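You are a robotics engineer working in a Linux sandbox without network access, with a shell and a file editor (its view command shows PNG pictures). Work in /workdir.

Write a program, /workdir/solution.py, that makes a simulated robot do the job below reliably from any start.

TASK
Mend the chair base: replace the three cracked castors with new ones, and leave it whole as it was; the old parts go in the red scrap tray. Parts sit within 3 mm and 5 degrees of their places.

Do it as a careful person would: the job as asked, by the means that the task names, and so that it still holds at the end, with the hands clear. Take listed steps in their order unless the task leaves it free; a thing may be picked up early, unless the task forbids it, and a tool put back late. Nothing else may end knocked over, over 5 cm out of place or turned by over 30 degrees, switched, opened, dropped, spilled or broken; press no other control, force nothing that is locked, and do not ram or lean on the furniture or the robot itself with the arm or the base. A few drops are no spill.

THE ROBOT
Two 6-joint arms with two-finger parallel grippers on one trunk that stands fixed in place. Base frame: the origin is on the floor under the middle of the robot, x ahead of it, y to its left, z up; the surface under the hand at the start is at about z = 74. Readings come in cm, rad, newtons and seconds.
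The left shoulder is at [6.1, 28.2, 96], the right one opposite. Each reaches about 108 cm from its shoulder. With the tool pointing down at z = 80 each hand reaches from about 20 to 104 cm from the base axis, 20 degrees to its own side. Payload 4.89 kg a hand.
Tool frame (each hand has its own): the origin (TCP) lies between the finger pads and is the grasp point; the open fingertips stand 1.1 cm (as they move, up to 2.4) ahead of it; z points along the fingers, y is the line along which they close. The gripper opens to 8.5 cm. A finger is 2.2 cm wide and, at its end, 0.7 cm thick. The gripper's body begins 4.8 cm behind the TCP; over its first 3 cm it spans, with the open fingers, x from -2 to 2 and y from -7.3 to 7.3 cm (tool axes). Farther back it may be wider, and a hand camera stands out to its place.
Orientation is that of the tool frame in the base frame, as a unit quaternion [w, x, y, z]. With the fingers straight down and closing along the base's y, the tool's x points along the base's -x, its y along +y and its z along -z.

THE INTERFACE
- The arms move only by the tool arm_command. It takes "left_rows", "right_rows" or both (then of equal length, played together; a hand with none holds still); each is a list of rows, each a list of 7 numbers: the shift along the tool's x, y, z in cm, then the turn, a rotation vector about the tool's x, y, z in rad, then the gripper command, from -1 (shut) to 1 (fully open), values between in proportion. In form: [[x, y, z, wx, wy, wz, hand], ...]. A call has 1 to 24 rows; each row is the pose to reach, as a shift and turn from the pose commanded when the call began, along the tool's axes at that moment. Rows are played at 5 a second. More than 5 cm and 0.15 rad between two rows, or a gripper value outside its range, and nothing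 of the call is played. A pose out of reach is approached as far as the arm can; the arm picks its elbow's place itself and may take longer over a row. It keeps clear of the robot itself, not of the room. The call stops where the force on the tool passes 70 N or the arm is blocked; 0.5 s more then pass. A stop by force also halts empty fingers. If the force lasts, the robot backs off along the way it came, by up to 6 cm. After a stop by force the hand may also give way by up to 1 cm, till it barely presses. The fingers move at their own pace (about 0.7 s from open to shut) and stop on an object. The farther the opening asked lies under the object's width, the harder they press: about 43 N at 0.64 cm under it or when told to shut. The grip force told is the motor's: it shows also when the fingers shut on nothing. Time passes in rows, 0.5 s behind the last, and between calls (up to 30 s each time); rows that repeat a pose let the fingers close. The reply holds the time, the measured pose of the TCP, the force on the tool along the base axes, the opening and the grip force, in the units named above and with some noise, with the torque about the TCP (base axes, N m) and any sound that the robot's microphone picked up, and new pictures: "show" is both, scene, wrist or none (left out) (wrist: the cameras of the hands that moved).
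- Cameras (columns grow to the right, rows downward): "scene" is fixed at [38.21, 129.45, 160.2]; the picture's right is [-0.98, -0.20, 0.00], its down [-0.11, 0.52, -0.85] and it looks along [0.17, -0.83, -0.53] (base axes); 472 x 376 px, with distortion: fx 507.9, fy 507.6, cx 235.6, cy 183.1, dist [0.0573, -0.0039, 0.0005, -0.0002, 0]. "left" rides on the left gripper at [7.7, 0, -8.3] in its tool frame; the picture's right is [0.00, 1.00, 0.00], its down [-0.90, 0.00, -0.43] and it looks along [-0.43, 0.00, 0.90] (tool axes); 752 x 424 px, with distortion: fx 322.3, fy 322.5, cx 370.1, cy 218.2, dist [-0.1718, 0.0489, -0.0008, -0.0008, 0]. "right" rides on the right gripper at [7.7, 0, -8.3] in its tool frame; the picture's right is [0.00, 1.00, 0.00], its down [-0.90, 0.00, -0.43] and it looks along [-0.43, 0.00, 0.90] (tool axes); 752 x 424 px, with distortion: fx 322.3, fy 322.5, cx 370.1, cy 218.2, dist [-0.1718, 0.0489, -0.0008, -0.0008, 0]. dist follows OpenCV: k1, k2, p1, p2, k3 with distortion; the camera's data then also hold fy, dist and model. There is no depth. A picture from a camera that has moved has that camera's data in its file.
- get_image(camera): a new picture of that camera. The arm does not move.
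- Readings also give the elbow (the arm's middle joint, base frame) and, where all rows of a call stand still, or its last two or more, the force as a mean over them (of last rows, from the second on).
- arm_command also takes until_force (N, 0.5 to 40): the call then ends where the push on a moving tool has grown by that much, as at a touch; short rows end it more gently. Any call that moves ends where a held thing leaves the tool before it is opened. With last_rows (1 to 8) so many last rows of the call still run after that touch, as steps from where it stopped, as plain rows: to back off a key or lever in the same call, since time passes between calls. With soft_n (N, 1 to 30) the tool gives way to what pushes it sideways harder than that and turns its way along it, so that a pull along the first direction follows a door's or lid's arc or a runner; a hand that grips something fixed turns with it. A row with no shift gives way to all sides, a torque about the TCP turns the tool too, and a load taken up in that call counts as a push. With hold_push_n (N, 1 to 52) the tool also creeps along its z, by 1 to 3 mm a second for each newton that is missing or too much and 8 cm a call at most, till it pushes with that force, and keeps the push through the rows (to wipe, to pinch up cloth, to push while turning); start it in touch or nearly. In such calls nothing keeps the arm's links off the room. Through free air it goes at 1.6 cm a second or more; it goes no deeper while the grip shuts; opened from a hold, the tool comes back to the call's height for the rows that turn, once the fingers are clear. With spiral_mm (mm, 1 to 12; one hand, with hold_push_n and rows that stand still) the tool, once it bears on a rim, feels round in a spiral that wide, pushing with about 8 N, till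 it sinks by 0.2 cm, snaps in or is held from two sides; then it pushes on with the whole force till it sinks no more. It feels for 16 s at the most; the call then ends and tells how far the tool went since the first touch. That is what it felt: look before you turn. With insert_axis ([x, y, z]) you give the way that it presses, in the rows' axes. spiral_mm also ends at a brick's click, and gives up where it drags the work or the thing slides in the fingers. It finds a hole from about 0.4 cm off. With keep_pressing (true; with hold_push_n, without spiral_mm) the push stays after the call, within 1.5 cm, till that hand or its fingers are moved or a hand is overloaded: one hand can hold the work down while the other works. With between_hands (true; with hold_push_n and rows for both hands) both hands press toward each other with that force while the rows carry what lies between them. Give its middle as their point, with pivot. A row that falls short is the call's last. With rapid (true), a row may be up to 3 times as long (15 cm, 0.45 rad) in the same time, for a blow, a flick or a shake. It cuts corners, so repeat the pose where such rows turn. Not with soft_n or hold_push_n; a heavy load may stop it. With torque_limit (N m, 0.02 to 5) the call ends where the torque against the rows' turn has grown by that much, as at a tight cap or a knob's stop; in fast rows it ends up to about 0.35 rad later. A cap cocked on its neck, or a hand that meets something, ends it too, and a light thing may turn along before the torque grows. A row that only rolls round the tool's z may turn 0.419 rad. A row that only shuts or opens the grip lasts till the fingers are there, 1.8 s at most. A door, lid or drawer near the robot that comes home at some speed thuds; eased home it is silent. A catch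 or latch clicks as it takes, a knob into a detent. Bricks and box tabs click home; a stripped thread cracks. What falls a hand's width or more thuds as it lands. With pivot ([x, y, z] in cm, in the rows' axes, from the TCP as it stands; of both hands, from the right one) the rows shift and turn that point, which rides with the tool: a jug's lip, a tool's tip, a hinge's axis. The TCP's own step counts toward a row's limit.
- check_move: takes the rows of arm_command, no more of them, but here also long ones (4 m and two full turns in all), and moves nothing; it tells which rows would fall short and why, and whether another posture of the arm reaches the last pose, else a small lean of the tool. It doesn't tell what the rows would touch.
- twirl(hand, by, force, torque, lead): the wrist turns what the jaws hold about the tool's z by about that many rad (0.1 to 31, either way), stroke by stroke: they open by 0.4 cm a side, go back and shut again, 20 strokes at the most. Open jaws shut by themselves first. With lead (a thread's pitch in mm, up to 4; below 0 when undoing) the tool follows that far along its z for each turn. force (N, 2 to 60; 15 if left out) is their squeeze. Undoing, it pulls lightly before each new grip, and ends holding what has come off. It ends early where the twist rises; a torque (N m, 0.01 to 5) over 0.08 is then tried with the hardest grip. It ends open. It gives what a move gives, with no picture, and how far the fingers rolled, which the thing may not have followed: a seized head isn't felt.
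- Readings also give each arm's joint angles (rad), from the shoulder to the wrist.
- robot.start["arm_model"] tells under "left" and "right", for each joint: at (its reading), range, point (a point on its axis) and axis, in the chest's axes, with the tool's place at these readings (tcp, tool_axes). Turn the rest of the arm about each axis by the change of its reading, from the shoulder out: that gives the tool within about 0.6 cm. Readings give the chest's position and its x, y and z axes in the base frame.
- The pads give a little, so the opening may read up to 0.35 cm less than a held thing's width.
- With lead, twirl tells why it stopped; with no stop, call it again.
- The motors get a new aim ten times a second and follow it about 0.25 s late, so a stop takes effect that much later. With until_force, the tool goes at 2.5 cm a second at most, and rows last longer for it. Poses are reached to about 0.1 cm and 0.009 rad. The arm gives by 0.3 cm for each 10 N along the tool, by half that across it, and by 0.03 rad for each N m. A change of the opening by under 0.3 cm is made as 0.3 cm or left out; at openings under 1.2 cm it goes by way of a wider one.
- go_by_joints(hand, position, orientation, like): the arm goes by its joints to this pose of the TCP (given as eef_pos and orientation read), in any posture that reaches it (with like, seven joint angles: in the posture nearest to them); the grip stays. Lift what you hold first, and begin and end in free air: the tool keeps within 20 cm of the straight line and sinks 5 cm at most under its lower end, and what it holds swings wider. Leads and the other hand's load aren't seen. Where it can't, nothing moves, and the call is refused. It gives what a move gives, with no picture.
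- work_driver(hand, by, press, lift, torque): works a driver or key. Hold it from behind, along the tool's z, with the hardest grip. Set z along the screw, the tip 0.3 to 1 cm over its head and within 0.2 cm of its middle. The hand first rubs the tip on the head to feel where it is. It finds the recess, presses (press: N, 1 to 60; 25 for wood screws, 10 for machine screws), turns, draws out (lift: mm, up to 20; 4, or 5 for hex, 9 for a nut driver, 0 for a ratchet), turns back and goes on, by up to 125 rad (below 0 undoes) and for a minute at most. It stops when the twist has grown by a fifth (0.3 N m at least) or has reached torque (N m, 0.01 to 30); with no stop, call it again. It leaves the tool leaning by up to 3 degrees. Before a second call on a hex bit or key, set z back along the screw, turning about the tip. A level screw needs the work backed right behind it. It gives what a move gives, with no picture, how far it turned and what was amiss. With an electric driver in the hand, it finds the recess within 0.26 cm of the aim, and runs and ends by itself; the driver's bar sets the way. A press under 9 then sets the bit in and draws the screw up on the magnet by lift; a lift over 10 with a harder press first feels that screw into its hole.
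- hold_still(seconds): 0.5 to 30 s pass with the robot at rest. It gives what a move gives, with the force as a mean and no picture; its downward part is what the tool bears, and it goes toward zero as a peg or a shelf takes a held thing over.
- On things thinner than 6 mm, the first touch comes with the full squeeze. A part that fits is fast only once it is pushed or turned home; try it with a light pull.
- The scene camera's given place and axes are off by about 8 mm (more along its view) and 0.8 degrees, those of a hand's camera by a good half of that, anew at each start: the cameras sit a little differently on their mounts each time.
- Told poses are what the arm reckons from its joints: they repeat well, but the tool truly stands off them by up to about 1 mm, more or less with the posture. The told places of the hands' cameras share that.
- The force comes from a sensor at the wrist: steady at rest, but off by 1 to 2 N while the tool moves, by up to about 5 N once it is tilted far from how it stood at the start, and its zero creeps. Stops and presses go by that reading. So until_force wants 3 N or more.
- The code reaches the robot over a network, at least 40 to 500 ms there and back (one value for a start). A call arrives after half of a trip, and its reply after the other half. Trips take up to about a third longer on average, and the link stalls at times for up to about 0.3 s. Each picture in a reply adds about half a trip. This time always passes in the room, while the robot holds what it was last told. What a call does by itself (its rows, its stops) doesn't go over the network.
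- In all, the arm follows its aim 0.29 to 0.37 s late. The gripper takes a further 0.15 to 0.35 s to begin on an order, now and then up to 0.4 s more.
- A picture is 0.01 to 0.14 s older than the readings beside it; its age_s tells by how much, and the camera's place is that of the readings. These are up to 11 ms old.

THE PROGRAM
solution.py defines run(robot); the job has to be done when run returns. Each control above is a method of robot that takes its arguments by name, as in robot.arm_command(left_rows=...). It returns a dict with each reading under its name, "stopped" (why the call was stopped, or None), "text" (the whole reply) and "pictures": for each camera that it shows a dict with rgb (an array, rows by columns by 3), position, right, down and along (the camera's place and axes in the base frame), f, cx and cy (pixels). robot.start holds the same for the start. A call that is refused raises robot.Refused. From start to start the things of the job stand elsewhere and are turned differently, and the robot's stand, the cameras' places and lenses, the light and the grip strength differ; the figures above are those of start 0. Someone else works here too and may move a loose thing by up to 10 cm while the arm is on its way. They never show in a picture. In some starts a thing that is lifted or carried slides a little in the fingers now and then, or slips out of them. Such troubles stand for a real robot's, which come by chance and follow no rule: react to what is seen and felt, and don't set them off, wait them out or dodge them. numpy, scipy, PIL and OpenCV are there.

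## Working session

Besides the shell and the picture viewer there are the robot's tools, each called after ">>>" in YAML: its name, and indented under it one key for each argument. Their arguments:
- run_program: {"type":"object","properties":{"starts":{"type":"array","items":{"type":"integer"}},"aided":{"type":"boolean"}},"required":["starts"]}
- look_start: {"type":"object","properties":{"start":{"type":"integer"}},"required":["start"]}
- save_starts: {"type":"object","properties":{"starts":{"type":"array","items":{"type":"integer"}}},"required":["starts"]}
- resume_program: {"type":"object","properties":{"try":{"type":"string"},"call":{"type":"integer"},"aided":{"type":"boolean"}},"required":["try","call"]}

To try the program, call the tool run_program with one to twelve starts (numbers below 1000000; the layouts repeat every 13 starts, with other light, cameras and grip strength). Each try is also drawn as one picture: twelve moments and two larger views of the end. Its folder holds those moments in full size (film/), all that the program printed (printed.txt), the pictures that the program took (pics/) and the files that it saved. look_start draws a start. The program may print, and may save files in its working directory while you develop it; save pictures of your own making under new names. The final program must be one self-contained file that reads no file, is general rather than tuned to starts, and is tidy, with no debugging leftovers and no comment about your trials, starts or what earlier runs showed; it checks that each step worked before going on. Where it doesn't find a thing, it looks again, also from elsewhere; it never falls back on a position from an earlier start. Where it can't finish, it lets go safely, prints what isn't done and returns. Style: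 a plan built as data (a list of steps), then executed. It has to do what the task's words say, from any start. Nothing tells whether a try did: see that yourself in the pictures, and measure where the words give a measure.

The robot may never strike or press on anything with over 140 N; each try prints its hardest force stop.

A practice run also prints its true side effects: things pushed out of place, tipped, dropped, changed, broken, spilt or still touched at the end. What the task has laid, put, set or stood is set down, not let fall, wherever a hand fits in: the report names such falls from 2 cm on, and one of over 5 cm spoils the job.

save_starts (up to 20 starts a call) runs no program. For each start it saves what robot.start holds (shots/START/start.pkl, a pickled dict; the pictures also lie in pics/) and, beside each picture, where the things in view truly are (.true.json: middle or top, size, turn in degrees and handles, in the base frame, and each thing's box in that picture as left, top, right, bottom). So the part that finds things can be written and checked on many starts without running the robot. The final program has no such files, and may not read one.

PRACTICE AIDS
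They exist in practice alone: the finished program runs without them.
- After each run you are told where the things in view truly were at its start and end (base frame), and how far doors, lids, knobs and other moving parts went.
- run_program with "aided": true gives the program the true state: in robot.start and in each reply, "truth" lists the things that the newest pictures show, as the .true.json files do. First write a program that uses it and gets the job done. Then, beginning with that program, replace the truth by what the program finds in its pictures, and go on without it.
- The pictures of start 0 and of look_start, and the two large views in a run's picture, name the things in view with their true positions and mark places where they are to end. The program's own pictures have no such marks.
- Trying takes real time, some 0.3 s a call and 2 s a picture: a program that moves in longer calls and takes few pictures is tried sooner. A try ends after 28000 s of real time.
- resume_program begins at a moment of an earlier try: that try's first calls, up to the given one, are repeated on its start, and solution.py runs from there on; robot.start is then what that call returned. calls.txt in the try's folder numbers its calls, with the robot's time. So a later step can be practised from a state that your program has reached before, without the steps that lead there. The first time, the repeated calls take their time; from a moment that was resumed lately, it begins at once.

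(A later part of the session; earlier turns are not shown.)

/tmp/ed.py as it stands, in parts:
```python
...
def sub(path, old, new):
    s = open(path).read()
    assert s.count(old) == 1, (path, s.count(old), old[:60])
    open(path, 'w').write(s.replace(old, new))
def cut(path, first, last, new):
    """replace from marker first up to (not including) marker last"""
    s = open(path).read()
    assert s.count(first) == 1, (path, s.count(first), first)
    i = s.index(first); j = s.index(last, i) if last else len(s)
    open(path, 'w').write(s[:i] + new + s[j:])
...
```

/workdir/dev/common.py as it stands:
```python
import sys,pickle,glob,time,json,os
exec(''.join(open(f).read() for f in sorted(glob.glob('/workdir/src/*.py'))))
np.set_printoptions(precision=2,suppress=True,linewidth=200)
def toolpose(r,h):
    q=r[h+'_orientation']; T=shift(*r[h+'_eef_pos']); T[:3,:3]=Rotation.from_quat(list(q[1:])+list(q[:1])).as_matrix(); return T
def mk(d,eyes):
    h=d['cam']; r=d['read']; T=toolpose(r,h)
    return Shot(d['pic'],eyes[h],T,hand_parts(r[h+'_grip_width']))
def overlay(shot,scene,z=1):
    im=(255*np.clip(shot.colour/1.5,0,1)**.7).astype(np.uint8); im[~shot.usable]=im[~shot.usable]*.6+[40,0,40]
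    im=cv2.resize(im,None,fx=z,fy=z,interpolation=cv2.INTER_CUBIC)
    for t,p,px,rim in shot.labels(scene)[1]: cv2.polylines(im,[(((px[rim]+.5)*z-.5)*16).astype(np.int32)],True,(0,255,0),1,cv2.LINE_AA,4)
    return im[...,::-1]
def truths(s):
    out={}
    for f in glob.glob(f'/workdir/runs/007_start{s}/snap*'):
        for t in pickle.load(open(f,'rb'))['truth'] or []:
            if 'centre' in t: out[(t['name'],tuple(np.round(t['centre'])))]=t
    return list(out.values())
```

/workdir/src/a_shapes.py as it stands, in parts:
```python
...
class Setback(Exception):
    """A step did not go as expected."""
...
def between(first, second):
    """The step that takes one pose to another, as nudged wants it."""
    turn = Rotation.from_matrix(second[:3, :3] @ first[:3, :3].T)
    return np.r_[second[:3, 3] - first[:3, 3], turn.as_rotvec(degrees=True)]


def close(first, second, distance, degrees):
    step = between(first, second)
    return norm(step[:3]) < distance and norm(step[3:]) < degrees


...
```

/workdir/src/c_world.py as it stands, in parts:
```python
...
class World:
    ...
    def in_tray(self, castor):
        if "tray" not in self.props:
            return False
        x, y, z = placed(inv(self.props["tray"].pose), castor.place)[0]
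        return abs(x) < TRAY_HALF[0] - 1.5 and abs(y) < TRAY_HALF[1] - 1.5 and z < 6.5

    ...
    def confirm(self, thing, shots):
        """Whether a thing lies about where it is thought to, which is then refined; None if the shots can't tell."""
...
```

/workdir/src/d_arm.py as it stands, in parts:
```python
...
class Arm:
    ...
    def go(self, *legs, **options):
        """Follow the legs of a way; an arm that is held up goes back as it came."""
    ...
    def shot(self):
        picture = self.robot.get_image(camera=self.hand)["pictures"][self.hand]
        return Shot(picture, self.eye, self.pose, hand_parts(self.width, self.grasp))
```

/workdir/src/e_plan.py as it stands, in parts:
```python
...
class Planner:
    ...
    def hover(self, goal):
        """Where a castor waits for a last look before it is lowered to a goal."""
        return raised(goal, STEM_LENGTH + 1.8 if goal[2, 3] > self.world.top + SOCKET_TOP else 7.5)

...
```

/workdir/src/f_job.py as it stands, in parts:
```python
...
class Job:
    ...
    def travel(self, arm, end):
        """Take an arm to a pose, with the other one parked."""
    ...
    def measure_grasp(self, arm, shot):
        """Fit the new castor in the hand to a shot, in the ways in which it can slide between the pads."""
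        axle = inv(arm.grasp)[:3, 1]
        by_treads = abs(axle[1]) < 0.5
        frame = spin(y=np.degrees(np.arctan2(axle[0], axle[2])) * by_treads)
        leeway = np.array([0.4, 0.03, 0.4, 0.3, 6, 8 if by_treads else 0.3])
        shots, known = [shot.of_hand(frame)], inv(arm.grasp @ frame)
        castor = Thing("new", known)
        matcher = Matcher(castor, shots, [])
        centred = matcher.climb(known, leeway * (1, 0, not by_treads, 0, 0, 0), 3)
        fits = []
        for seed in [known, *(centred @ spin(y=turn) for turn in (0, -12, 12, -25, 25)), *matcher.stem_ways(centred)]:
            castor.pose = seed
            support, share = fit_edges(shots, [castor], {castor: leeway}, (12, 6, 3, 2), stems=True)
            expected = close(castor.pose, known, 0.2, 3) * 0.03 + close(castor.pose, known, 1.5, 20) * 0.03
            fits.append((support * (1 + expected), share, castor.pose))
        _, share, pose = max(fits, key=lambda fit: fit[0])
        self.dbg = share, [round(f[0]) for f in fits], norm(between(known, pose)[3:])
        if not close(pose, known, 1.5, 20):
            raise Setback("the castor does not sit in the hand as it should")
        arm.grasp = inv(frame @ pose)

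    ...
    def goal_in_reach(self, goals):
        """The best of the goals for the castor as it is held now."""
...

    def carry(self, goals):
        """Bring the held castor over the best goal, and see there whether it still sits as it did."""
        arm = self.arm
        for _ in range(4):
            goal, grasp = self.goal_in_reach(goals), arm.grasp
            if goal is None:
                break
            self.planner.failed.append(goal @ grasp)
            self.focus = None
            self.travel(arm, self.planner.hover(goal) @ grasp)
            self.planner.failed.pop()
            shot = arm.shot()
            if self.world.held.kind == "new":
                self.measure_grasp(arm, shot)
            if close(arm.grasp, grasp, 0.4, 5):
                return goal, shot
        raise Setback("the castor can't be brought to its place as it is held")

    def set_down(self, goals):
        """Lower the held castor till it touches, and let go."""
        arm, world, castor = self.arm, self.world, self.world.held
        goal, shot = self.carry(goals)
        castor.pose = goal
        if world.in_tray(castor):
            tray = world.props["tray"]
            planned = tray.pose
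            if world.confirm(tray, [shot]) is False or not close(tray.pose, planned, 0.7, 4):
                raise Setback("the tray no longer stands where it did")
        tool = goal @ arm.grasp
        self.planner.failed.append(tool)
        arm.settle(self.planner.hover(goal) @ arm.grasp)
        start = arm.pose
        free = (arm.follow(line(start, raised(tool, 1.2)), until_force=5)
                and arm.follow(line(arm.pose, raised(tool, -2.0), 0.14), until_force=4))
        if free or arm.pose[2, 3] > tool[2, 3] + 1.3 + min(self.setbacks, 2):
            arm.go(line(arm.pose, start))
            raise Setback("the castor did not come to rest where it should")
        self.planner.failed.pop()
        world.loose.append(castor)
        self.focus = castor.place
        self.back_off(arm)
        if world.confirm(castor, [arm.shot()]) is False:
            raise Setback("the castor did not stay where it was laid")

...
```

```bash
cd /workdir && cat src/c_world.py src/d_arm.py
```

```text
# ------------------------------------------------------- what is on the bench

AGREEMENT = {"base": 0.55, "tray": 0.55, "block": 0.6, "new": 0.55, "cracked": 0.3}
FLAT = [spin(z=yaw) @ spin(x=side) for side in (90, -90) for yaw in range(0, 360, 30)]
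ON_RIMS = [spin(z=yaw) @ spin(y=51) for yaw in range(0, 360, 30)]
ON_BARREL = [spin(z=yaw) @ spin(y=-111) for yaw in range(0, 360, 30)]
ANY_WAY = [spin(z=yaw) @ spin(x=lean) @ spin(y=tilt)
           for yaw in range(0, 360, 30) for lean in (-45, 0, 45) for tilt in range(0, 360, 60)]

Bench = namedtuple("Bench", "near far right left")


class Socket:
    """The end of a leg: where its hole is, what sits in it and whether that is pressed home."""

    def __init__(self, number, base):
        self.number, self.base = number, base
        self.castor, self.fast, self.heading = None, False, 0.0

    @property
    def mouth(self):
        return (self.base.pose @ spin(z=72 * self.number) @ shift(LEG_LENGTH, 0, SOCKET_TOP))[:3, 3]

    @property
    def mended(self):
        return self.holds("new") and self.fast

    def holds(self, kind):
        return self.castor is not None and self.castor.kind == kind

    def seat(self, yaw):
        """The pose of a castor that sits home with this heading."""
        return shift(*self.mouth) @ spin(z=yaw) @ shift(TRAIL, 0, STEM_TIP - STEM_LENGTH)


class World:
    """What the pictures have shown so far."""

    def __init__(self):
        self.base, self.held, self.bench = None, None, None
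        self.sockets, self.loose, self.props = [], [], {}
        self.strayed = {}       # props no longer seen in their places, which the arms avoid all the same

    @property
    def top(self):
        return self.base.place[2] if self.base else BENCH_ABOUT

    @property
    def scene(self):
        things = [self.base, *self.props.values(), *self.loose, *(socket.castor for socket in self.sockets)]
        return [thing for thing in things if thing]

    @property
    def missing(self):
        """The kinds of which fewer are known than there are."""
        known = [thing.kind for thing in (*self.scene, self.held) if thing]
        return [kind for kind, number in NUMBERS.items() if known.count(kind) < number]

    def in_tray(self, castor):
        if "tray" not in self.props:
            return False
        x, y, z = placed(inv(self.props["tray"].pose), castor.place)[0]
        return abs(x) < TRAY_HALF[0] - 1.5 and abs(y) < TRAY_HALF[1] - 1.5 and z < 6.5

    def scrapped(self, castor):
        return castor.kind == "cracked" and self.in_tray(castor)

    def on_bench(self, x, y, margin):
        near, far, right, left = self.bench
        return (x > near + margin) & (x < far - margin) & (y > right + margin) & (y < left - margin)

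    def obstacles(self, without=None):
        """What the arms keep clear of: the things, the trunk, and whatever stands round the bench."""
        things = self.scene + [prop for kind, prop in self.strayed.items() if kind not in self.props]
        solids = solids_of(thing for thing in things if thing is not without) + [TRUNK]
        if self.bench:
            near, far, right, left = self.bench
            high = self.top + 27
            solids += [box((far + 3, -200, 0), (200, 200, high + 20)), box((near + 8, left + 12, 0), (200, 200, high)),
                       box((near + 8, -200, 0), (200, right - 12, high))]
        return solids

    def votes(self, shots, colours, height, ignored):
        layers = [sum(shot.share[colour] for colour in colours) for shot in shots]
        return from_above(shots, layers, [shot.beside(ignored) for shot in shots], self.top + height)

    def find_base(self, shots):
        """Look for a small red knob with five dark legs round it."""
        red, _ = self.votes(shots, ["red"], 8.5, [])
        for x, y in peaks(disc_mean(red, 2.5) - 1.5 * disc_mean(red, 6.0), 0.1, 6.0, 5):
            base = Thing("base", shift(x, y, BENCH_ABOUT))
            matcher = Matcher(base, shots, [])
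            base.pose = matcher.search([base.pose @ spin(z=yaw) for yaw in range(0, 72, 4)], ON_BENCH * 1.5, 2)
            if matcher.in_view > 0.6 and matcher.agreement(base.pose) > AGREEMENT["base"]:
                self.base = base
                self.sockets = [Socket(number, base) for number in range(5)]
                return True
        return False

    def calibrate(self, shots):
        """The base, seen from many sides, gives its own pose and the cameras' mounts."""
        eyes = list(dict.fromkeys(shot.eye for shot in shots))
        leeway = {self.base: (2, 2, 1, 0, 0, 3)}
        fit_edges(shots, [self.base], leeway, (14, 8, 4), eyes)
        self.read_sockets(shots)
        fit_edges(shots, self.scene, leeway, (3, 2), eyes)
        taken = [socket for socket in self.sockets if socket.castor]
        headings = np.array([self.measure_heading(socket, shots) for socket in taken])
        for socket, own in zip(taken, headings):
            others = wrapped(headings - own)
            socket.heading = own + np.median(others[abs(others) < 8])
            socket.castor.pose, socket.fast = socket.seat(socket.heading), True

    def measure_heading(self, socket, shots):
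        fit_edges(shots, self.scene, {socket.castor: (0.3, 0.3, 0.1, 0, 0, 8)}, (6, 3, 2))
        return heading(socket.castor.pose)

    def read_sockets(self, shots):
        """Tell what stands in each socket in view, unless a castor is known to be fast in it."""
        for socket in self.sockets:
            if socket.fast:
                continue
            before, socket.castor, readings = socket.castor, None, []
            for kind in set(CASTORS) & set(self.missing):
                matcher = Matcher(Thing(kind, socket.seat(socket.heading)), shots, self.scene)
                if matcher.in_view > 1.2:
                    yaw = max(socket.heading + np.arange(0, 360, 6), key=lambda a: matcher.score(socket.seat(a)))
                    readings.append((matcher.agreement(socket.seat(yaw)) - AGREEMENT[kind], kind, yaw))
            if not readings:
                socket.castor = before
            elif max(readings)[0] > -0.1:
                _, kind, yaw = max(readings)
                socket.castor = Thing(kind, socket.seat(yaw))

    def map_bench(self, shots):
        """Find the edges of the bench top round the base, and the foot of the leaflet on it."""
        plain, _ = self.votes(shots, ["bench"], 0.0, self.scene)
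        plain = cv2.erode((plain > 0.7).astype(np.uint8), np.ones((5, 5), np.uint8))
        _, patches = cv2.connectedComponents(plain)
        under_base = np.hypot(MAP_X - self.base.place[0], MAP_Y - self.base.place[1]) < LEG_LENGTH
        top = np.isin(patches, patches[under_base & (plain > 0)])
        lengthwise, crosswise = np.ma.array(MAP_X, mask=~top), np.ma.array(MAP_Y, mask=~top)
        self.bench = Bench(np.percentile(lengthwise.min(axis=1).compressed(), 20) - 1.5,
                           np.percentile(lengthwise.max(axis=1).compressed(), 80) + 1.5,
                           np.percentile(crosswise.min(axis=0).compressed(), 20) - 1.5,
                           np.percentile(crosswise.max(axis=0).compressed(), 80) + 1.5)

        light, seen = from_above(shots, [shot.colour.min(axis=2) for shot in shots],
                                 [shot.beside(self.scene) for shot in shots], self.top)
        behind, before = np.roll(light, -2, axis=1), np.roll(light, 1, axis=1)
        foot = ramp(behind - before, 0.1, 0.3) * (behind > 0.8) * (np.roll(seen, 1, axis=1) > 0.9)
        foot = (foot * self.on_bench(MAP_X, MAP_Y, 0) * (MAP_X > self.base.place[0])).astype(np.float32)
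        lines = []
        for yaw in range(-30, 31):
            dx, dy = np.round(42 * 16 * spin(z=yaw)[:2, 1]).astype(int)
            line = cv2.line(np.zeros((87, 87), np.float32), (688 - dx, 688 - dy), (688 + dx, 688 + dy), 1, 1, 8, 4)
            _, best, _, cell = cv2.minMaxLoc(cv2.filter2D(foot, -1, line / line.sum()))
            lines.append((best, cell, yaw))
        best, cell, yaw = max(lines)
        if best > 0.45:
            place = MAP_CORNER + MAP_CELL * np.array(cell)
            self.props["leaflet"] = Thing("leaflet", shift(*place, self.top) @ spin(z=yaw))

    def confirm(self, thing, shots):
        """Whether a thing lies about where it is thought to, which is then refined; None if the shots can't tell."""
        matcher, before = Matcher(thing, shots, self.scene), thing.pose
        is_castor = thing.kind in CASTORS
        if matcher.in_view < (0.5 if is_castor else 0.15):
            return None
        least = -0.3 if self.scrapped(thing) else AGREEMENT[thing.kind]     # the tray tints what lies in it
        if matcher.agreement(before) > least - 0.45:
            leeway, spans = ((0.3, 0.3, 0, 0, 0, 0), (6, 3)) if is_castor else ((0.5, 0.5, 0, 0, 0, 3), (10, 5, 3))
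            fit_edges(shots, list(dict.fromkeys([*self.scene, thing])), {thing: leeway}, spans)
            if matcher.agreement(thing.pose) > least:
                return True
        thing.pose = before
        return False

    def find_prop(self, kind, shots):
        votes, _ = self.votes(shots, [SHAPES[kind].parts[0].colour], 2.5, self.scene)
        best = AGREEMENT[kind]
        for x, y in peaks(disc_mean(votes * self.on_bench(MAP_X, MAP_Y, 0), 12.0), 0.1, 12.0, 5):
            thing = Thing(kind, shift(x, y, self.top))
            seeds = [thing.pose @ spin(z=yaw) for yaw in range(0, 180, 10)]
            for _ in range(2):
                matcher = Matcher(thing, shots, self.scene)
                thing.pose = matcher.search(seeds, ON_BENCH * (2, 2, 0, 0, 0, 6))
                seeds = [thing.pose]
            if matcher.in_view > 0.9 and self.confirm(thing, shots) and matcher.agreement(thing.pose) > best:
                best, self.props[kind] = matcher.agreement(thing.pose), thing

    def find_castors(self, kind, shots):
        """Add the castors of a kind that the shots show, the likeliest first, till none is missing."""
        colours, least = (["blue"], 0.2) if kind == "new" else (["warm", "dark"], 0.4)
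        votes, seen = self.votes(shots, colours, 3.3, [t for t in self.scene if t.kind not in ("tray", "block")])
        votes = disc_mean(votes * (seen > 1.5), 2.5) * self.on_bench(MAP_X, MAP_Y, 0 if kind == "new" else 4)
        for x, y in peaks(votes, least, 4.0, 8):
            if kind not in self.missing:
                return
            castor = Thing(kind, shift(x, y, self.top + 3.3))
            if self.find_wheels(castor, shots) and self.find_stem(castor, shots) and self.could_lie(castor):
                self.loose.append(castor)

    def find_wheels(self, castor, shots):
        """Fit a castor's wheels near its place; whether anything like them is there."""
        matcher = Matcher(castor, shots, self.scene)
        if matcher.in_view < 1.2:
            return False
        spot = shift(*castor.place[:2], self.top + HALF_AXLE)
        flat = matcher.search([spot @ way for way in FLAT], ON_BENCH * STRIDES)
        castor.pose = matcher.climb(flat, STRIDES * (1, 1, 1, 0, 0, 0), 3)
        matcher = Matcher(castor, shots, self.scene)
        castor.pose = max(matcher.stem_ways(castor.pose), key=matcher.score)
        if matcher.agreement(castor.pose) < 0.85:
            leaning = matcher.search([shift(*castor.place) @ way for way in ANY_WAY], STRIDES, 5)
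            castor.pose = max(castor.pose, *matcher.stem_ways(leaning), key=matcher.score)
        apart = all(norm(castor.place - other.place) > 4.0 for other in self.loose)
        return apart and matcher.agreement(castor.pose) > AGREEMENT[castor.kind] - 0.45

    def find_stem(self, castor, shots):
        """Settle on which side the stem lies; whether the whole then looks like a castor."""
        self.polish(castor, shots)
        matcher, fits = Matcher(castor, shots, self.scene), []
        for way in matcher.stem_ways(castor.pose):
            castor.pose = way
            support, share = self.polish(castor, shots)
            fits.append((matcher.score(castor.pose) + 2 * support, share, castor.pose))
        _, share, castor.pose = max(fits, key=lambda fit: fit[0])
        return share > 0.28 and matcher.agreement(castor.pose) > AGREEMENT[castor.kind] - 0.3

    def polish(self, castor, shots):
        """Fit a castor to the edges; one that lies about flat is taken to lie quite flat."""
        scene = [*self.scene, castor]
        fit_edges(shots, scene, {castor: (0.5, 0.5, 0.5, 10, 10, 10)}, (6, 3))
        axle = castor.pose[:3, 1] * np.sign(castor.pose[2, 1])
        if axle[2] > np.cos(np.radians(7)):
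            sunk = self.top + HALF_AXLE - castor.place[2]
            castor.pose = nudged(castor.pose, np.r_[0, 0, sunk * (sunk > -0.25), np.degrees(np.cross(axle, UP))])
            fit_edges(shots, scene, {castor: (0.3, 0.3, 0, 0, 0, 10)}, (4,))
        return fit_edges(shots, scene, {castor: (0.1, 0.1, 0, 0, 0, 2)}, (2,), stems=True)

    def could_lie(self, castor):
        """A loose castor rests on something and is sunk into nothing."""
        ground = box((0, -200, 0), (200, 200, self.top))
        gap = clearance(placed_balls(castor.pose, CASTOR_BALLS), solids_of(self.scene) + [ground])
        rests = -1.0 < gap < (3.5 if "block" in self.missing else 1.0)
        return rests and self.on_bench(*castor.place[:2], 0) and castor.place[2] > self.top + 1.8

    def update(self, shots):
        """Drop the loose things that are no longer in their places, and look for what is missing."""
        for kind in ("tray", "block"):
            if kind in self.props and self.confirm(self.props[kind], shots) is False:
                self.strayed[kind] = self.props.pop(kind)
        self.loose = [castor for castor in self.loose if self.confirm(castor, shots) is not False]
        self.read_sockets(shots)
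        for kind in self.missing:
            (self.find_castors if kind in CASTORS else self.find_prop)(kind, shots)


# ------------------------------------------------------------------- the arms

UPPER_ARM, FOREARM, WRIST_ASIDE, WRIST_AHEAD, WRIST_TO_TOOL = 42.5, 39.2, 13.4, 10.0, 24.2
CAMERA, CAMERA_AXIS = np.array([7.7, 0, -8.3]), np.array([-0.43, 0, 0.903])
TRUNK = box((-10, -52, 0), (18, 52, 103))
HAND_BALLS = np.array([(0, -2, -6.9, 2.3), (0, 2, -6.9, 2.3), (0, 0, -11.2, 4.5), (0, 0, -15, 4.7), (0, 0, -20, 5),
                       (0, 0, -26, 5), (-4, 0, -10.2, 2.7), (5, 0, -12, 2.3),
                       (8.3, -1.1, -9.9, 2.5), (8.3, 1.1, -9.9, 2.5)])
CASTOR_BALLS = np.array([(2.2 * np.cos(a), y, 2.2 * np.sin(a), 0.3)
                         for y in (-2.05, 0, 2.05) for a in np.radians(range(0, 360, 30))]
                        + [(-TRAIL, 0, z, radius) for z, radius in ((-1.5, 0.9), (-2.5, 0.9), (-4, 0.55), (-5, 0.55))])


def fingertip(opening):
    """How far the fingertips stand ahead of the tool's origin."""
    return np.sqrt(5.715 ** 2 - (opening / 2 - 0.49) ** 2) - 3.2


def hand_balls(opening, grasp=None):
    """The hand, and the castor that it holds in this grasp, in the tool frame."""
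    half, tip = opening / 2, fingertip(opening)
    finger = [(0.75, half + 0.35, tip - 0.35, 0.42), (0.6, half + 0.5, tip - 1.3, 0.58),
              (0.55, half + 0.6, tip - 2.3, 0.68), (0.5, half + 0.7, tip - 3.3, 0.78),
              (1.0, half + 0.7, tip - 4.6, 1.0), (0.6, half + 2.4, tip - 5.3, 1.15),
              (1.0, half / 2 + 1.0, tip - 6.6, 1.0), (0.6, half / 2 + 4.2, tip - 7.2, 1.15)]
    fingers = [(a * x, b * y, z, radius) for x, y, z, radius in finger for a in (-1, 1) for b in (-1, 1)]
    load = [] if grasp is None else placed_balls(inv(grasp), CASTOR_BALLS)
    return np.array([*HAND_BALLS, *fingers, *load])


def hand_parts(opening, grasp=None):
    """What the fingers, and the castor that they hold in this grasp, hide from the hand's camera."""
    half, tip = opening / 2, fingertip(opening)
    pad = [(1.2, half - 0.2, tip), (1.2, half + 1, tip), (1.3, half - 0.2, tip - 4), (1.3, half + 1.8, tip - 4)]
    link = [(1.6, half, tip - 4), (1.6, half + 2.6, tip - 4.7), (1.8, half / 2, tip - 6.5), (1.6, half + 3.5, tip - 6.5)]
    pieces = [np.array([(a * x, side * y, z) for x, y, z in piece for a in (-1, 1)])
              for piece in (pad, link) for side in (-1, 1)]
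    if grasp is not None:
        pieces += [placed(inv(grasp), 1.1 * part.points) for part in SHAPES["new"].parts]
    return [Part(points, "dark") for points in pieces]


def line(start, end, stride=1.0):
    """Poses along the straight way, without the first."""
    step = between(start, end)
    count = int(max(norm(step[:3]) / stride, norm(step[3:]) / 6)) + 1
    return np.array([nudged(start, step * number / count) for number in range(1, count + 1)])


def raised(pose, height):
    return shift(z=height) @ pose


class Arm:
    """One arm: its geometry, its last readings and the calls that move it."""

    def __init__(self, robot, hand):
        self.robot, self.hand, self.reply = robot, hand, robot.start
        self.side = 1 if hand == "left" else -1
        self.shoulder = np.add(robot.start["chest position"], robot.start["arm_model"][hand]["point"][0])
        x, y, z = self.shoulder - (0, WRIST_ASIDE * self.side, 0)
        self.parked = shift(x + 32, y, z + 44) @ DOWN
        self.other_arm = [Solid(shift(x, -y, z + 25), (10.5, 10.5, 35), 10.5),
                          Solid(shift(x + 20, -y - 6 * self.side, z + 58), (27, 16, 20))]
        self.eye = Eye(robot.start["pictures"][hand])
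        self.opening = FULL_OPENING     # as last ordered
        self.arrived = self.pose        # where the last planned way ended
        self.grasp = None               # the tool's pose in the frame of the castor that it holds

    def reading(self, name):
        return np.array(self.reply[f"{self.hand}_{name}"], float)

    @property
    def pose(self):
        pose = shift(*self.reading("eef_pos"))
        pose[:3, :3] = Rotation.from_quat(np.roll(self.reading("orientation"), -1)).as_matrix()
        return pose

    @property
    def width(self):
        return min(float(self.reading("grip_width")), FULL_OPENING)

    def angles(self, tools):
        """For a stack of tool poses: the shoulder's swing and the wrist's pitch, bend and roll."""
        x, y, _ = (tools[:, :3, 3] - WRIST_TO_TOOL * tools[:, :3, 2] - self.shoulder).T
        swing = np.arctan2(y, x) + self.side * np.arcsin(WRIST_ASIDE / np.maximum(np.hypot(x, y), WRIST_ASIDE))
        local = Rotation.from_euler("z", -swing[:, None]) * Rotation.from_matrix((tools @ DOWN)[:, :3, :3])
        return np.degrees(np.c_[swing, local.as_euler("YXZ")])

    def posture(self, tools):
        """For a stack of tool poses: the strain (1 and more is out of reach), and balls round wrist and forearm."""
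        angles = self.angles(tools)
        swing, pitch = np.radians(angles[:, :1]), np.radians(angles[:, 1:2])
        out = np.c_[np.cos(swing), np.sin(swing), 0 * swing]
        wrist = tools[:, :3, 3] - WRIST_TO_TOOL * tools[:, :3, 2]
        knuckle = wrist - WRIST_AHEAD * (np.cos(pitch) * out - np.sin(pitch) * UP)
        cuff = knuckle + self.side * WRIST_ASIDE * np.cross(UP, out)
        ahead, above = ((cuff - self.shoulder) * out).sum(axis=1), cuff[:, 2] - self.shoulder[2]
        stretch = np.hypot(ahead, above)
        lift = np.arctan2(above, ahead) + np.arccos(np.clip(
            (stretch ** 2 + UPPER_ARM ** 2 - FOREARM ** 2) / (2 * stretch * UPPER_ARM), -1, 1))
        elbow = self.shoulder + UPPER_ARM * (np.cos(lift)[:, None] * out + np.sin(lift)[:, None] * UP)
        centres = [(wrist + knuckle) / 2, *np.linspace(knuckle, cuff, 4)[:3], *np.linspace(cuff, elbow, 8)[:6]]
        balls = np.dstack([np.stack(centres, axis=1), np.full((len(tools), len(centres)), 5.0)])
        twists = ramp(abs(angles[:, 1:] + (15, 0, 0)), np.array([55, 42, 155]), np.array([85, 62, 170]))
        strain = np.max([ramp(stretch, 74, 80), ramp(stretch, 26, 18), ramp(ahead, 16, 8),
                         ramp(norm((wrist - self.shoulder)[:, :2], axis=1), 28, 21), *twists.T], axis=0)
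        return strain, balls

    def room(self, tools, balls, solids, top):
        """For a stack of tool poses: the gap that hand and arm leave; -9 where the arm can't take the pose."""
        strain, links = self.posture(tools)
        hand = placed_balls(tools, balls)
        body, forearm = hand[:, :len(HAND_BALLS), None], links[:, None, 5:]
        folded = (norm(body[..., :3] - forearm[..., :3], axis=-1) - body[..., 3]).min(axis=(1, 2)) < 5.5
        whole = np.concatenate([hand, links], axis=1)
        over_bench = (whole[..., 2] - whole[..., 3]).min(axis=1) - top
        gaps = np.minimum(clearance(whole, solids + self.other_arm), 2.5 * over_bench)
        return np.where((strain >= 1) | folded, -9.0, gaps)

    def sweep(self, start, end, stride):
        """Poses along the straight way, with the wrist's joints turning evenly."""
        first, last = self.angles(np.array([start, end]))
        count = int(max(norm(end[:3, 3] - start[:3, 3]) / stride, abs(last - first).sum() / 7)) + 1
        poses = []
        for part in np.arange(1, count + 1) / count:
            swing, pitch, bend, roll = first + part * (last - first)
            place = start[:3, 3] + part * (end[:3, 3] - start[:3, 3])
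            poses.append(shift(*place) @ spin(z=swing) @ spin(y=pitch) @ spin(x=bend) @ spin(z=roll) @ DOWN)
        return np.array(poses)

    def command(self, steps, **options):
        """Play steps (cm and degrees in the base's axes), each counted from where the call begins."""
        axes, grip = self.pose[:3, :3], 2 * self.opening / FULL_OPENING - 1
        rows = [np.r_[step[:3] @ axes, np.radians(step[3:]) @ axes, grip].tolist() for step in steps]
        try:
            self.reply = self.robot.arm_command(**{f"{self.hand}_rows": rows}, **options)
        except self.robot.Refused as refusal:
            raise Setback(f"a move was refused: {refusal}") from refusal
        if "left the tool" in str(self.reply["stopped"]) or self.grasp is not None and self.width < 4.0:
            raise Setback("the castor slipped out of the fingers")

    def follow(self, poses, **options):
        """Go through poses that lie a row apart; False if something stopped the arm."""
        for first in range(0, len(poses), 24):
            some, start = poses[first:first + 24], self.pose
            self.command([between(start, pose) for pose in some], **options)
            if self.reply["stopped"] or not close(self.pose, some[-1], 1.0, 2.5):
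                return False
        return True

    def go(self, *legs, **options):
        """Follow the legs of a way; an arm that is held up goes back as it came."""
        trail = [self.pose]
        for poses in legs:
            trail += [*poses, poses[-1], poses[-1]]
            if not self.follow(poses, **options):
                reached = np.argmin([norm(between(self.pose, pose)) for pose in trail])
                self.follow([*line(self.pose, trail[reached]), *trail[:reached][::-1]])
                raise Setback(f"the {self.hand} arm was held up on its way")

    def settle(self, pose):
        """Take out what is left between the tool and a pose close by."""
        for _ in range(2):
            if not close(self.pose, pose, 0.08, 0.4):
                self.go([*line(self.pose, pose), pose])

    def nudge(self, rise=0.0, force=(0.0, 0.0)):
        """Raise the ordered place a little while giving way sideways to a force; the mean force there."""
        self.command([np.r_[np.clip(force[:2], -10, 10) / 100, rise, 0, 0, 0]] * 4)
        return self.reading("mean force" if f"{self.hand}_mean force" in self.reply else "force")

    def grip(self, opening):
        self.opening = opening
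        self.command([np.zeros(6)] * 2)

    def shot(self):
        picture = self.robot.get_image(camera=self.hand)["pictures"][self.hand]
        return Shot(picture, self.eye, self.pose, hand_parts(self.width, self.grasp))
```

```bash
cd /workdir && cat src/e_plan.py; cat dev/tail.py; cat dev/rs.py dev/bs.py; ls; ls runs 2>/dev/null | head -50
```

```text
# -------------------------------------------------------------- planning moves
# A grasp is the tool's pose in the castor's frame, a goal a pose that the
# castor may be given.  Both come as Choices with a cost.

Choice = namedtuple("Choice", "pose cost")
Move = namedtuple("Move", "arm castor grasp goal")

GAPE = 6.2          # the fingers' opening on the way to a castor and from it
STANDOFF = 7.0      # how far short of a grasp the hand stops to look
LEAST_GAP = 0.25


def across_wheels(side, tilt, azimuth):
    """The fingers close on the treads, slanting in from one face toward the stem's side."""
    return spin(y=azimuth) @ spin(z=90 * side) @ spin(y=-90 - tilt) @ spin(z=180) @ shift(z=-0.5)


def by_one_wheel(side, tilt, azimuth):
    """The fingertips close on the tread of the nearer wheel only, and so miss the stem wherever it is."""
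    out = 0.95 + 0.85 * np.cos(np.radians(tilt)) + 1.1 * abs(np.sin(np.radians(tilt)))
    return shift(y=side * out) @ across_wheels(side, tilt, azimuth) @ shift(z=-0.8)


def by_faces(lean, flip, back):
    """The fingers close along the axle, near the stem's line."""
    return shift(-0.8, 0, -0.3) @ spin(y=-lean) @ DOWN @ spin(z=flip) @ shift(z=-back)


def shows_stem(grasp):
    x, _, z = placed(grasp, CAMERA)[0]
    return not -75 < np.degrees(np.arctan2(-x, z)) < 50


FACE_GRASPS = [Choice(by_faces(lean, flip, 0.8), abs(lean - 25) / 50 + flip / 180)
               for lean in range(-125, 126, 15) for flip in (0, 180)]
TREAD_GRASPS = [Choice(across_wheels(side, tilt, azimuth), abs(tilt - 40) / 40 + abs(azimuth - 32) / 60)
                for side in (-1, 1) for tilt in (20, 30, 40, 48) for azimuth in (24, 36, 48, 60)]
FITTING_GRASPS = TREAD_GRASPS + [grasp for grasp in FACE_GRASPS if shows_stem(grasp.pose)]
ALL_GRASPS = (
    TREAD_GRASPS + [Choice(grasp.pose, 0.3) for grasp in FACE_GRASPS]
    + [Choice(across_wheels(side, tilt, azimuth + turn), 0.3 + abs(tilt) / 120) for side in (-1, 1)
       for tilt in range(-30, 61, 15) for azimuth in (24, 42, 60, 80) for turn in (0, 180)]
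    + [Choice(by_one_wheel(side, tilt, azimuth), 1.2 + abs(tilt) / 200) for side in (-1, 1)
       for tilt in range(-90, 91, 15) for azimuth in range(0, 360, 15)])
PRESSING_GRASPS = [by_faces(0, flip, 0) for flip in (0, 180)]


def resting_poses(*costs):
    """The ways in which a castor lies still on a level surface: flat, on rims and stem, on rims and barrel."""
    kinds = zip((FLAT, ON_RIMS, ON_BARREL), (HALF_AXLE, WHEEL_RADIUS, WHEEL_RADIUS), costs)
    return [Choice(raised(way, height), cost) for ways, height, cost in kinds for way in ways]


class Planner:
    """Chooses hands, grasps and ways that keep clear of what the world holds."""

    def __init__(self, world, arms):
        self.world, self.arms = world, arms
        self.failed = []    # tool poses that were tried in vain

    def is_clear(self, arm, start, poses, balls, solids, gap=LEAST_GAP):
        """Whether a way keeps the gap, or at least gets no tighter than where it starts."""
        room = arm.room(np.array([start, *poses]), balls, solids, self.world.top)
        return room[-1] > -9 and room[1:].min() >= min(gap, room[0] - 0.1)

    def route(self, arm, start, end, balls, solids):
        """Up, across and down, as low as is clear: a list of legs, or None."""
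        for height, inward in product((10, 13, 16, 20, 25, 31, 38), (0.0, 0.8)):
            corners = []
            for pose in (start, end):
                home = (arm.shoulder - pose[:3, 3]) * (1, 1, 0)
                rise = max(self.world.top + height - pose[2, 3], 0.0)
                corners.append(shift(*rise * (UP + inward * home / norm(home))) @ pose)
            if arm.room(np.array(corners), balls, solids, self.world.top).min() < 1.5:
                continue
            across = arm.sweep(*corners, 3.0)
            if (self.is_clear(arm, corners[0], across, balls, solids, 1.5)
                    and self.is_clear(arm, start, line(start, corners[0]), balls, solids)
                    and self.is_clear(arm, end, line(end, corners[1]), balls, solids)):
                legs = line(start, corners[0], 2.0), across, line(corners[1], end, 2.0)
                return [leg for first, leg in zip((start, *corners), legs) if not close(first, leg[-1], 0.05, 0.3)]
        return None

    def way_out(self, arm, start, end, balls, solids):
        """A route that may begin with a short, low slide from under something."""
        slides = [shift(z=0.8)] + [shift(*placed(spin(z=yaw), np.array([far, 0, 0.8]))[0])
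                                   for far in (2.5, 5, 8) for yaw in range(0, 360, 45)]
        for slide in slides:
            poses = line(start, slide @ start, 0.5)
            if self.is_clear(arm, start, poses, balls, solids):
                legs = self.route(arm, poses[-1], end, balls, solids)
                if legs is not None:
                    return [poses, *legs]
        return None

    def costs(self, arm, tools, solids):
        """What speaks against each pose as one to grip or let go in; inf where the arm can't."""
        result = np.full(len(tools), np.inf)
        strain = np.maximum(arm.posture(tools)[0], arm.posture(raised(tools, 4.0))[0])
        room = np.where(strain < 1, 9.0, -9.0)
        for opening, back in ((GAPE, 0), (4.8, 0), (GAPE, 2), (GAPE, 4.5), (GAPE, STANDOFF)):
            left = room > LEAST_GAP
            if left.any():
                gaps = arm.room(tools[left] @ shift(z=-back), hand_balls(opening), solids, self.world.top)
                room[left] = np.minimum(room[left], gaps)
        for index in np.flatnonzero(room > LEAST_GAP):
            tried = sum(close(tools[index], pose, 3.0, 25) for pose in self.failed)
            result[index] = strain[index] + 2 * ramp(room[index], 1.0, LEAST_GAP) + 2 * tried
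        return result

    def pairings(self, arm, castor, grasps, goals):
        """(cost, move) for the better ways to bring a castor in one of these grasps to one of the goals."""
        if not grasps or not goals:
            return []
        tools = (np.array([g.pose for g in goals]) @ np.array([[g.pose] for g in grasps])).reshape(-1, 4, 4)
        prices = np.add.outer([g.cost for g in grasps], [g.cost for g in goals]).ravel()
        order = np.flatnonzero(tools[:, 2, 2] < -0.15)
        order = order[np.argsort(prices[order])][:40000]
        strain = arm.posture(tools[order])[0] if len(order) else np.zeros(0)
        order, least = order[strain < 1], (prices[order] + strain)[strain < 1]
        order, least = order[np.argsort(least)], np.sort(least)
        solids, found = self.world.obstacles(castor), []
        for first in range(0, min(len(order), 12000), 200):
            if len(found) > 5 and (first > 3000 or min(cost for cost, _ in found) < least[first]):
                break
            batch = order[first:first + 200]
            for index, cost in zip(batch, prices[batch] + self.costs(arm, tools[batch], solids)):
                if cost < np.inf:
                    grasp, goal = divmod(index, len(goals))
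                    found.append((cost, Move(arm, castor, grasps[grasp].pose, goals[goal].pose)))
        return found

    def moves(self, castors, grasps, goals):
        """Moves that take one of the castors to one of the goals, the best first."""
        found = []
        for arm, castor in product(self.arms, castors):
            costs = self.costs(arm, castor.pose @ np.array([g.pose for g in grasps]), self.world.obstacles(castor))
            possible = [Choice(grasp.pose, grasp.cost + cost) for grasp, cost in zip(grasps, costs) if cost < np.inf]
            found += self.pairings(arm, castor, possible, goals)
        blocked = []
        for _, move in sorted(found, key=lambda entry: entry[0]):
            tool = move.castor.pose @ move.grasp
            if sum(np.array_equal(tool, pose) for pose in blocked) > 1:
                continue
            if self.is_passable(move):
                yield move
            else:
                blocked.append(tool)

    def is_passable(self, move):
        arm, tool = move.arm, move.castor.pose @ move.grasp
        if self.route(arm, arm.parked, tool @ shift(z=-STANDOFF), hand_balls(GAPE), self.world.obstacles()) is None:
            return False
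        if any(socket.castor is move.castor for socket in self.world.sockets):
            tool = raised(tool, STEM_LENGTH + 0.6)
        return self.way_out(arm, tool, self.hover(move.goal) @ move.grasp, hand_balls(5.0, move.grasp),
                            self.world.obstacles(move.castor)) is not None

    def hover(self, goal):
        """Where a castor waits for a last look before it is lowered to a goal."""
        return raised(goal, STEM_LENGTH + 1.8 if goal[2, 3] > self.world.top + SOCKET_TOP else 7.5)

    def socket_goals(self, socket):
        return [Choice(socket.seat(socket.heading + turn), abs(turn) / 600) for turn in range(-170, 181, 10)]

    def tray_goals(self):
        """Poses on the tray's floor; its corners come first, which leaves room for the next castor."""
        tray = self.world.props["tray"]
        rests = [Choice(shift(x, y, TRAY_FLOOR) @ pose, cost) for pose, cost in resting_poses(0.6, 0.0, 0.6)
                 for x in np.arange(-5, 5.1, 1.0) for y in np.arange(-8.4, 8.5, 1.2)]
        local, costs = map(np.array, zip(*rests))
        balls = placed_balls(local, CASTOR_BALLS)
        inside = (abs(balls[..., :2]) + balls[..., 3:] < np.subtract(TRAY_HALF, 1.0)).all(axis=(1, 2))
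        middle = placed(local, np.array([[0, 0, -1.5]]))[:, 0, :2]
        costs = costs + 3 - 0.15 * abs(balls[..., :2]).min(axis=1).sum(axis=1) - 0.2 * abs(middle).sum(axis=1)
        poses = tray.pose @ local[inside]
        gaps = clearance(placed_balls(poses, CASTOR_BALLS), self.world.obstacles(tray))
        return [Choice(pose, cost) for pose, cost, gap in zip(poses, costs[inside], gaps) if gap > 0.7]

    def bench_goals(self, castor):
        """Poses in which a castor can be laid down on free parts of the bench."""
        world = self.world
        spots = np.dstack([MAP_X, MAP_Y, np.full_like(MAP_X, world.top + 4), 0 * MAP_X])[:, :, None]
        free = np.minimum(clearance(spots, world.obstacles(castor)), 15.0) * world.on_bench(MAP_X, MAP_Y, 9)
        detour = np.hypot(MAP_X - castor.place[0], MAP_Y - castor.place[1]) + abs(MAP_X - 55)
        return [Choice(shift(x, y, world.top) @ pose, cost + 0.2 * rank)
                for rank, (x, y) in enumerate(peaks((free > 9) * (free - detour / 20), 1.0, 10.0, 6))
                for pose, cost in resting_poses(0.0, 1.5, 2.5)]


# ======================= development hooks =======================
import time as _time, pickle as _pickle, traceback as _tb
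np.set_printoptions(precision=2, suppress=True, linewidth=200)
_log = open("log.txt", "w"); _state = dict(n=0, calls=0, truth=None, job=None); _t0 = _time.time()
_print = print
def print(*a):
    _L('PRINT', *a); _state['said'] = _state.get('said', 0) + 1
    if _state['said'] < 5 or 'NOT DONE' in a[0] or 'mended' in a[0]: _print(str(a[0])[-110:] + f" ({_state['said']})")
def _L(*a):
    _print(f"[c{_state['calls']} p{_state['n']} {_time.time()-_t0:.0f}s]", *a, file=_log, flush=True)
def _overlay(shot, scene):
    im = (255*np.clip(shot.colour/1.5, 0, 1)**.6).astype(np.uint8)
    for t, p, px, rim in shot.labels(scene)[1]:
        cv2.polylines(im, [(px[rim]*16).astype(np.int32)], True, (0, 255, 0), 1, cv2.LINE_AA, 4)
    return im[..., ::-1]
def _shot(self):
    r = self.robot.get_image(camera=self.hand); _state['n'] += 1; _state['calls'] += 1; _state['truth'] = r.get('truth')
    w = _state['job'].world
    pic = dict(r["pictures"][self.hand]); pic['rgb'] = cv2.imencode('.png', pic['rgb'])[1]
    _pickle.dump(dict(pic=pic, cam=self.hand, tool=self.pose, width=self.width, grasp=self.grasp, mount=self.eye.mount, wb=self.eye.bench_colour,
                      truth=r.get('truth'), base=w.base and w.base.pose, bench=w.bench and tuple(w.bench), held=w.held and w.held.kind, props={k: t.pose for k, t in w.props.items()},
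                      loose=[(t.kind, t.pose) for t in w.loose], sockets=[(k.castor and (k.castor.kind, k.castor.pose), k.fast) for k in w.sockets]), open(f"shot_{_state['n']:03d}.pkl", "wb"))
    return Shot(r["pictures"][self.hand], self.eye, self.pose, hand_parts(self.width, self.grasp))
Arm.shot = _shot
def _wrap(cls, name, after=None, before=None):
    f = getattr(cls, name)
    def g(self, *a, **k):
        b = before(self, *a, **k) if before else None
        t = _time.time()
        try: r = f(self, *a, **k)
        except Setback as e:
            if not hasattr(e, 'seen'):
                e.seen = 1; _L('SETBACK', e, '<', ' '.join(x.name for x in _tb.extract_stack()[-14:] + _tb.extract_tb(e.__traceback__) if x.name != 'g'))
            raise
        if after: after(self, r, b, *a, **k)
        return r
    setattr(cls, name, g)
def _err(kind, pose):
    c = placed(pose, np.array([-.19, 0, -1.5]))[0]
    ts = [t for t in _state['truth'] or [] if t['name'] == dict(new='blue castor', cracked='cracked castor')[kind]]
    if not ts: return ''
    t = min(ts, key=lambda t: norm(c-t['centre']))
    return f"err {c-t['centre']} tilt {np.degrees(np.arccos(pose[2,2])):.1f}/{t['tilt']}"
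def _mg(self, r, b, arm, shot):
    pose = shot.tool @ inv(arm.grasp)
    _L('grasp', self.world.held.kind, 'w', arm.width, 'change', between(inv(b), inv(arm.grasp)), _err(self.world.held.kind, pose))
    cv2.imwrite(f"held_{_state['n']:03d}.jpg", _overlay(shot, [self.world.base, Thing(self.world.held.kind, pose)])[80:480, 200:700])
_wrap(Job, 'measure_grasp', _mg, lambda self, arm, shot: arm.grasp)
_wrap(Job, '__init__', lambda self, *a: _state.update(job=self))
def _cmd(self, steps, **k):
    _state['calls'] += 1
    try: _command(self, steps, **k)
    finally:
        r = self.reply
        _L('   .', self.hand[0], len(steps), self.pose[:3, 3], 'F', self.reading('force'), 'w', self.width, r.get('heard', ''), str(r['stopped'] or '')[:200])
_command = Arm.command; Arm.command = _cmd
_wrap(Job, 'pick_up', None, lambda self, m: _L('PICK', m.arm.hand, m.castor.kind, m.castor.place, 'toolz', m.grasp[:3, 2], 'goal', m.goal[:3, 3], round(heading(m.goal))))
_wrap(Job, 'feel_in', lambda self, r, b, arm, seated: _L('FEEL short', round(r, 2), 'off', (arm.pose-seated)[:2, 3]))
_wrap(Job, 'holds_fast', lambda self, r, *a: _L('FAST', r))
_wrap(World, 'confirm', lambda self, r, b, t, shots: _L('confirm', t.kind, t.place, r, between(b, t.pose), _err(t.kind, t.pose) if t.kind in CASTORS else ''), lambda self, t, shots: t.pose)
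_wrap(World, 'update', lambda self, *a: _L('UPDATE missing', self.missing, [(t.kind, t.place) for t in self.loose], [k.castor and k.castor.kind for k in self.sockets]))
for _n in ('survey', 'scrap', 'stand', 'press', 'recover', 'withdraw', 'shift_closer', 'inspect', 'press_with_fingertips', 'shove'):
    if hasattr(Job, _n): _wrap(Job, _n, None, lambda self, *a, _n=_n: _L('==', _n))
_wrap(World, 'measure_heading', lambda self, r, b, k, shots: _L('heading', k.number, k.castor.kind, round(r, 1), 'ref', round(k.heading, 1)))
_wrap(World, 'could_lie', lambda self, r, b, t: _L('FOUND', t.kind, t.place, r, _err(t.kind, t.pose)))
# replay helpers
import sys, pickle, glob
exec(open('/workdir/dev/common.py').read())
def load(run, n):
    d = pickle.load(open(f'/workdir/runs/{run}/shot_{n:03d}.pkl', 'rb'))
    pic = dict(d['pic']); pic['rgb'] = cv2.imdecode(pic['rgb'], 1)
    eye = Eye(pic); eye.bench_colour, eye.mount = d['wb'], d['mount']
    s = Shot(pic, eye, d['tool'], hand_parts(d['width'], d['grasp'])); s.d = d
    return s
def world_of(d):
    w = World(); w.base = Thing('base', d['base']); w.bench = Bench(*d['bench'])
    w.sockets = [Socket(n, w.base) for n in range(5)]
    for k, (c, fast) in zip(w.sockets, d['sockets']):
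        k.castor, k.fast = c and Thing(*c), fast
    w.props = {k: Thing(k, p) for k, p in d['props'].items()}
    w.loose = [Thing(*c) for c in d['loose']]
    return w
def crop(shot, place, things=(), half=8, size=260):
    p = placed(inv(shot.camera), np.array(place, float))[0]; c = pinhole(p); r = half*322/p[2]
    k = size/(2*r); M = np.array([[k, 0, size/2-k*c[0]], [0, k, size/2-k*c[1]]])
    im = cv2.warpAffine((255*np.clip(shot.colour/1.4, 0, 1)**.6).astype(np.uint8), M, (size, size), flags=cv2.INTER_CUBIC)
    for t, part, px, rim in shot.labels(things)[1]:
        cv2.polylines(im, [((px[rim]@M[:, :2].T+M[:, 2])*16).astype(np.int32)], True, (0, 255, 0), 1, cv2.LINE_AA, 4)
    return im[..., ::-1]
def sheet(ims, n, name='a.png'):
    ims = list(ims); ims += [0*ims[0]]*(-len(ims) % n)
    cv2.imwrite('/workdir/'+name, np.vstack([np.hstack(ims[i:i+n]) for i in range(0, len(ims), n)]))
def survey_shots(run):
    """the survey's shots with the calibrated mounts, and the world just after it"""
    n = 3
    while True:
        d = pickle.load(open(f'/workdir/runs/{run}/shot_{n:03d}.pkl', 'rb'))
        if d['bench']: break
        n += 1
    mounts = {}
    for f in sorted(glob.glob(f'/workdir/runs/{run}/shot_*.pkl'))[n-1:]:
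        e = pickle.load(open(f, 'rb')); mounts.setdefault(e['cam'], e['mount'])
        if len(mounts) == 2: break
    shots = [load(run, k) for k in range(3, n)]
    shots = [s for s in shots if s.d['base'] is not None]
    w = world_of(d)
    eyes = {}
    for s in shots: s.eye = eyes.setdefault(s.d['cam'], s.eye)
    for h, e in eyes.items():
        if h in mounts: e.mount = mounts[h]
        else: fit_edges([s for s in shots if s.eye is e], [w.base], {w.base: (0.001,0,0,0,0,0)}, (14, 8, 4, 2), [e])
    return shots, w
NAMES = dict(new='blue castor', cracked='cracked castor')
def err(kind, pose, shots):
    c = placed(pose, np.array([-.19, 0, -1.5]))[0]
    return min((c-t['centre'] for s in shots for t in s.d['truth'] or [] if t['name'] == NAMES[kind]), key=norm, default=np.full(3, 99.))
from multiprocessing import Pool
cv2.setNumThreads(1)
# survey benchmark: props and new castors
exec(open('/workdir/dev/rs.py').read())
def one(run):
    shots,w=survey_shots(run); w.loose=[]; old=w.props; w.props={k:v for k,v in old.items() if k=='leaflet'}; t0=time.time(); w.update(shots)
    out=[f"{norm(err('new',c.pose,shots)):.2f}/s{fit_edges(shots,w.scene,{c:(.001,0,0,0,0,0)},(2,),stems=True)[1]:.2f}" for c in w.loose]
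    return f"{run[2:].replace('start','')} {time.time()-t0:.0f}s {' '.join(out)} {w.missing or ''}"
runs=[os.path.basename(p) for g in sys.argv[1:] for p in sorted(glob.glob(f'/workdir/runs/{g}*'))]
print(' | '.join(Pool(2).map(one,runs)))
__pycache__
a.png
b.png
build.sh
dev
m_scene.png
m_w.png
pics
runs
shots
solution.py
src
src_v1
start0
summ.py
002_start0
003_start0
004_start0
005_start0
006_start0
007_start1
007_start10
007_start11
007_start12
007_start2
007_start3
007_start4
007_start5
007_start6
007_start7
007_start8
007_start9
008_start0
009_start1
009_start10
009_start11
009_start12
009_start2
009_start3
009_start4
009_start5
009_start6
009_start7
009_start8
009_start9
010_start4
011_start0
012_start1
012_start11
012_start12
012_start3
012_start4
012_start6
012_start7
012_start9
```

```bash
cd /workdir && cat dev/ed.py && cat > /tmp/e1.py <<'EOF'
exec(open('/workdir/dev/ed.py').read())
sub(F, '''        _, share, pose = max(fits, key=lambda fit: fit[0])
        self.dbg = share, [round(f[0]) for f in fits], norm(between(known, pose)[3:])
        if not close(pose, known, 1.5, 20):
''', '''        _, share, pose = max(fits, key=lambda fit: fit[0])
        if share < 0.45 or not close(pose, known, 1.5, 20):
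''')
cut(F, '    def carry(self, goals):', '        tool = goal @ arm.grasp\n', '''    def carry(self, goals):
        """Bring the held castor over the best of the goals, and tell which that is."""
        arm, goal = self.arm, self.goal_in_reach(goals)
        if goal is None:
            raise Setback("the castor can't be brought to its place as it is held")
        self.planner.failed.append(goal @ arm.grasp)
        self.focus = None
        self.travel(arm, self.planner.hover(goal) @ arm.grasp)
        self.planner.failed.pop()
        return goal

    def aim(self, goals):
        """Carry the held castor over a goal, and again if it is seen to have slid on the way."""
        for _ in range(4):
            goal, grasp = self.carry(goals), self.arm.grasp
            self.measure_grasp(self.arm, self.arm.shot())
            if close(self.arm.grasp, grasp, 0.4, 5):
                return goal
        raise Setback("the castor keeps sliding in the fingers")

    def set_down(self, goals):
        """Lower the held castor till it touches, and let go."""
        arm, world, castor = self.arm, self.world, self.world.held
        goal = castor.pose = self.carry(goals)
        if world.in_tray(castor):
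            tray = world.props["tray"]
            planned = tray.pose
            if world.confirm(tray, [arm.shot()]) is False or not close(tray.pose, planned, 0.7, 4):
                raise Setback("the tray no longer stands where it did")
''')
EOF
python3 /tmp/e1.py && sed -n '/def carry(self/,/def feel_in/p' src/f_job.py
```

```text
import re
def sub(path, old, new):
    s = open(path).read()
    assert s.count(old) == 1, (path, s.count(old), old[:60])
    open(path, 'w').write(s.replace(old, new))
def cut(path, first, last, new):
    """replace from marker first up to (not including) marker last"""
    s = open(path).read()
    assert s.count(first) == 1, (path, s.count(first), first)
    i = s.index(first); j = s.index(last, i) if last else len(s)
    open(path, 'w').write(s[:i] + new + s[j:])
A, B, C, D, E, F = ['/workdir/src/' + n for n in 'a_shapes.py b_vision.py c_world.py d_arm.py e_plan.py f_job.py'.split()]
    def carry(self, goals):
        """Bring the held castor over the best of the goals, and tell which that is."""
        arm, goal = self.arm, self.goal_in_reach(goals)
        if goal is None:
            raise Setback("the castor can't be brought to its place as it is held")
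        self.planner.failed.append(goal @ arm.grasp)
        self.focus = None
        self.travel(arm, self.planner.hover(goal) @ arm.grasp)
        self.planner.failed.pop()
        return goal

    def aim(self, goals):
        """Carry the held castor over a goal, and again if it is seen to have slid on the way."""
        for _ in range(4):
            goal, grasp = self.carry(goals), self.arm.grasp
            self.measure_grasp(self.arm, self.arm.shot())
            if close(self.arm.grasp, grasp, 0.4, 5):
                return goal
        raise Setback("the castor keeps sliding in the fingers")

    def set_down(self, goals):
        """Lower the held castor till it touches, and let go."""
        arm, world, castor = self.arm, self.world, self.world.held
        goal = castor.pose = self.carry(goals)
        if world.in_tray(castor):
            tray = world.props["tray"]
            planned = tray.pose
            if world.confirm(tray, [arm.shot()]) is False or not close(tray.pose, planned, 0.7, 4):
                raise Setback("the tray no longer stands where it did")
        tool = goal @ arm.grasp
        self.planner.failed.append(tool)
        arm.settle(self.planner.hover(goal) @ arm.grasp)
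        start = arm.pose
        free = (arm.follow(line(start, raised(tool, 1.2)), until_force=5)
                and arm.follow(line(arm.pose, raised(tool, -2.0), 0.14), until_force=4))
        if free or arm.pose[2, 3] > tool[2, 3] + 1.3 + min(self.setbacks, 2):
            arm.go(line(arm.pose, start))
            raise Setback("the castor did not come to rest where it should")
        self.planner.failed.pop()
        world.loose.append(castor)
        self.focus = castor.place
        self.back_off(arm)
        if world.confirm(castor, [arm.shot()]) is False:
            raise Setback("the castor did not stay where it was laid")

    def lay_aside(self):
        if self.world.held:
            self.world.held.pose = self.arm.pose @ inv(self.arm.grasp)
            self.set_down(self.planner.bench_goals(self.world.held))

    def feel_in(self, arm, seated):
```

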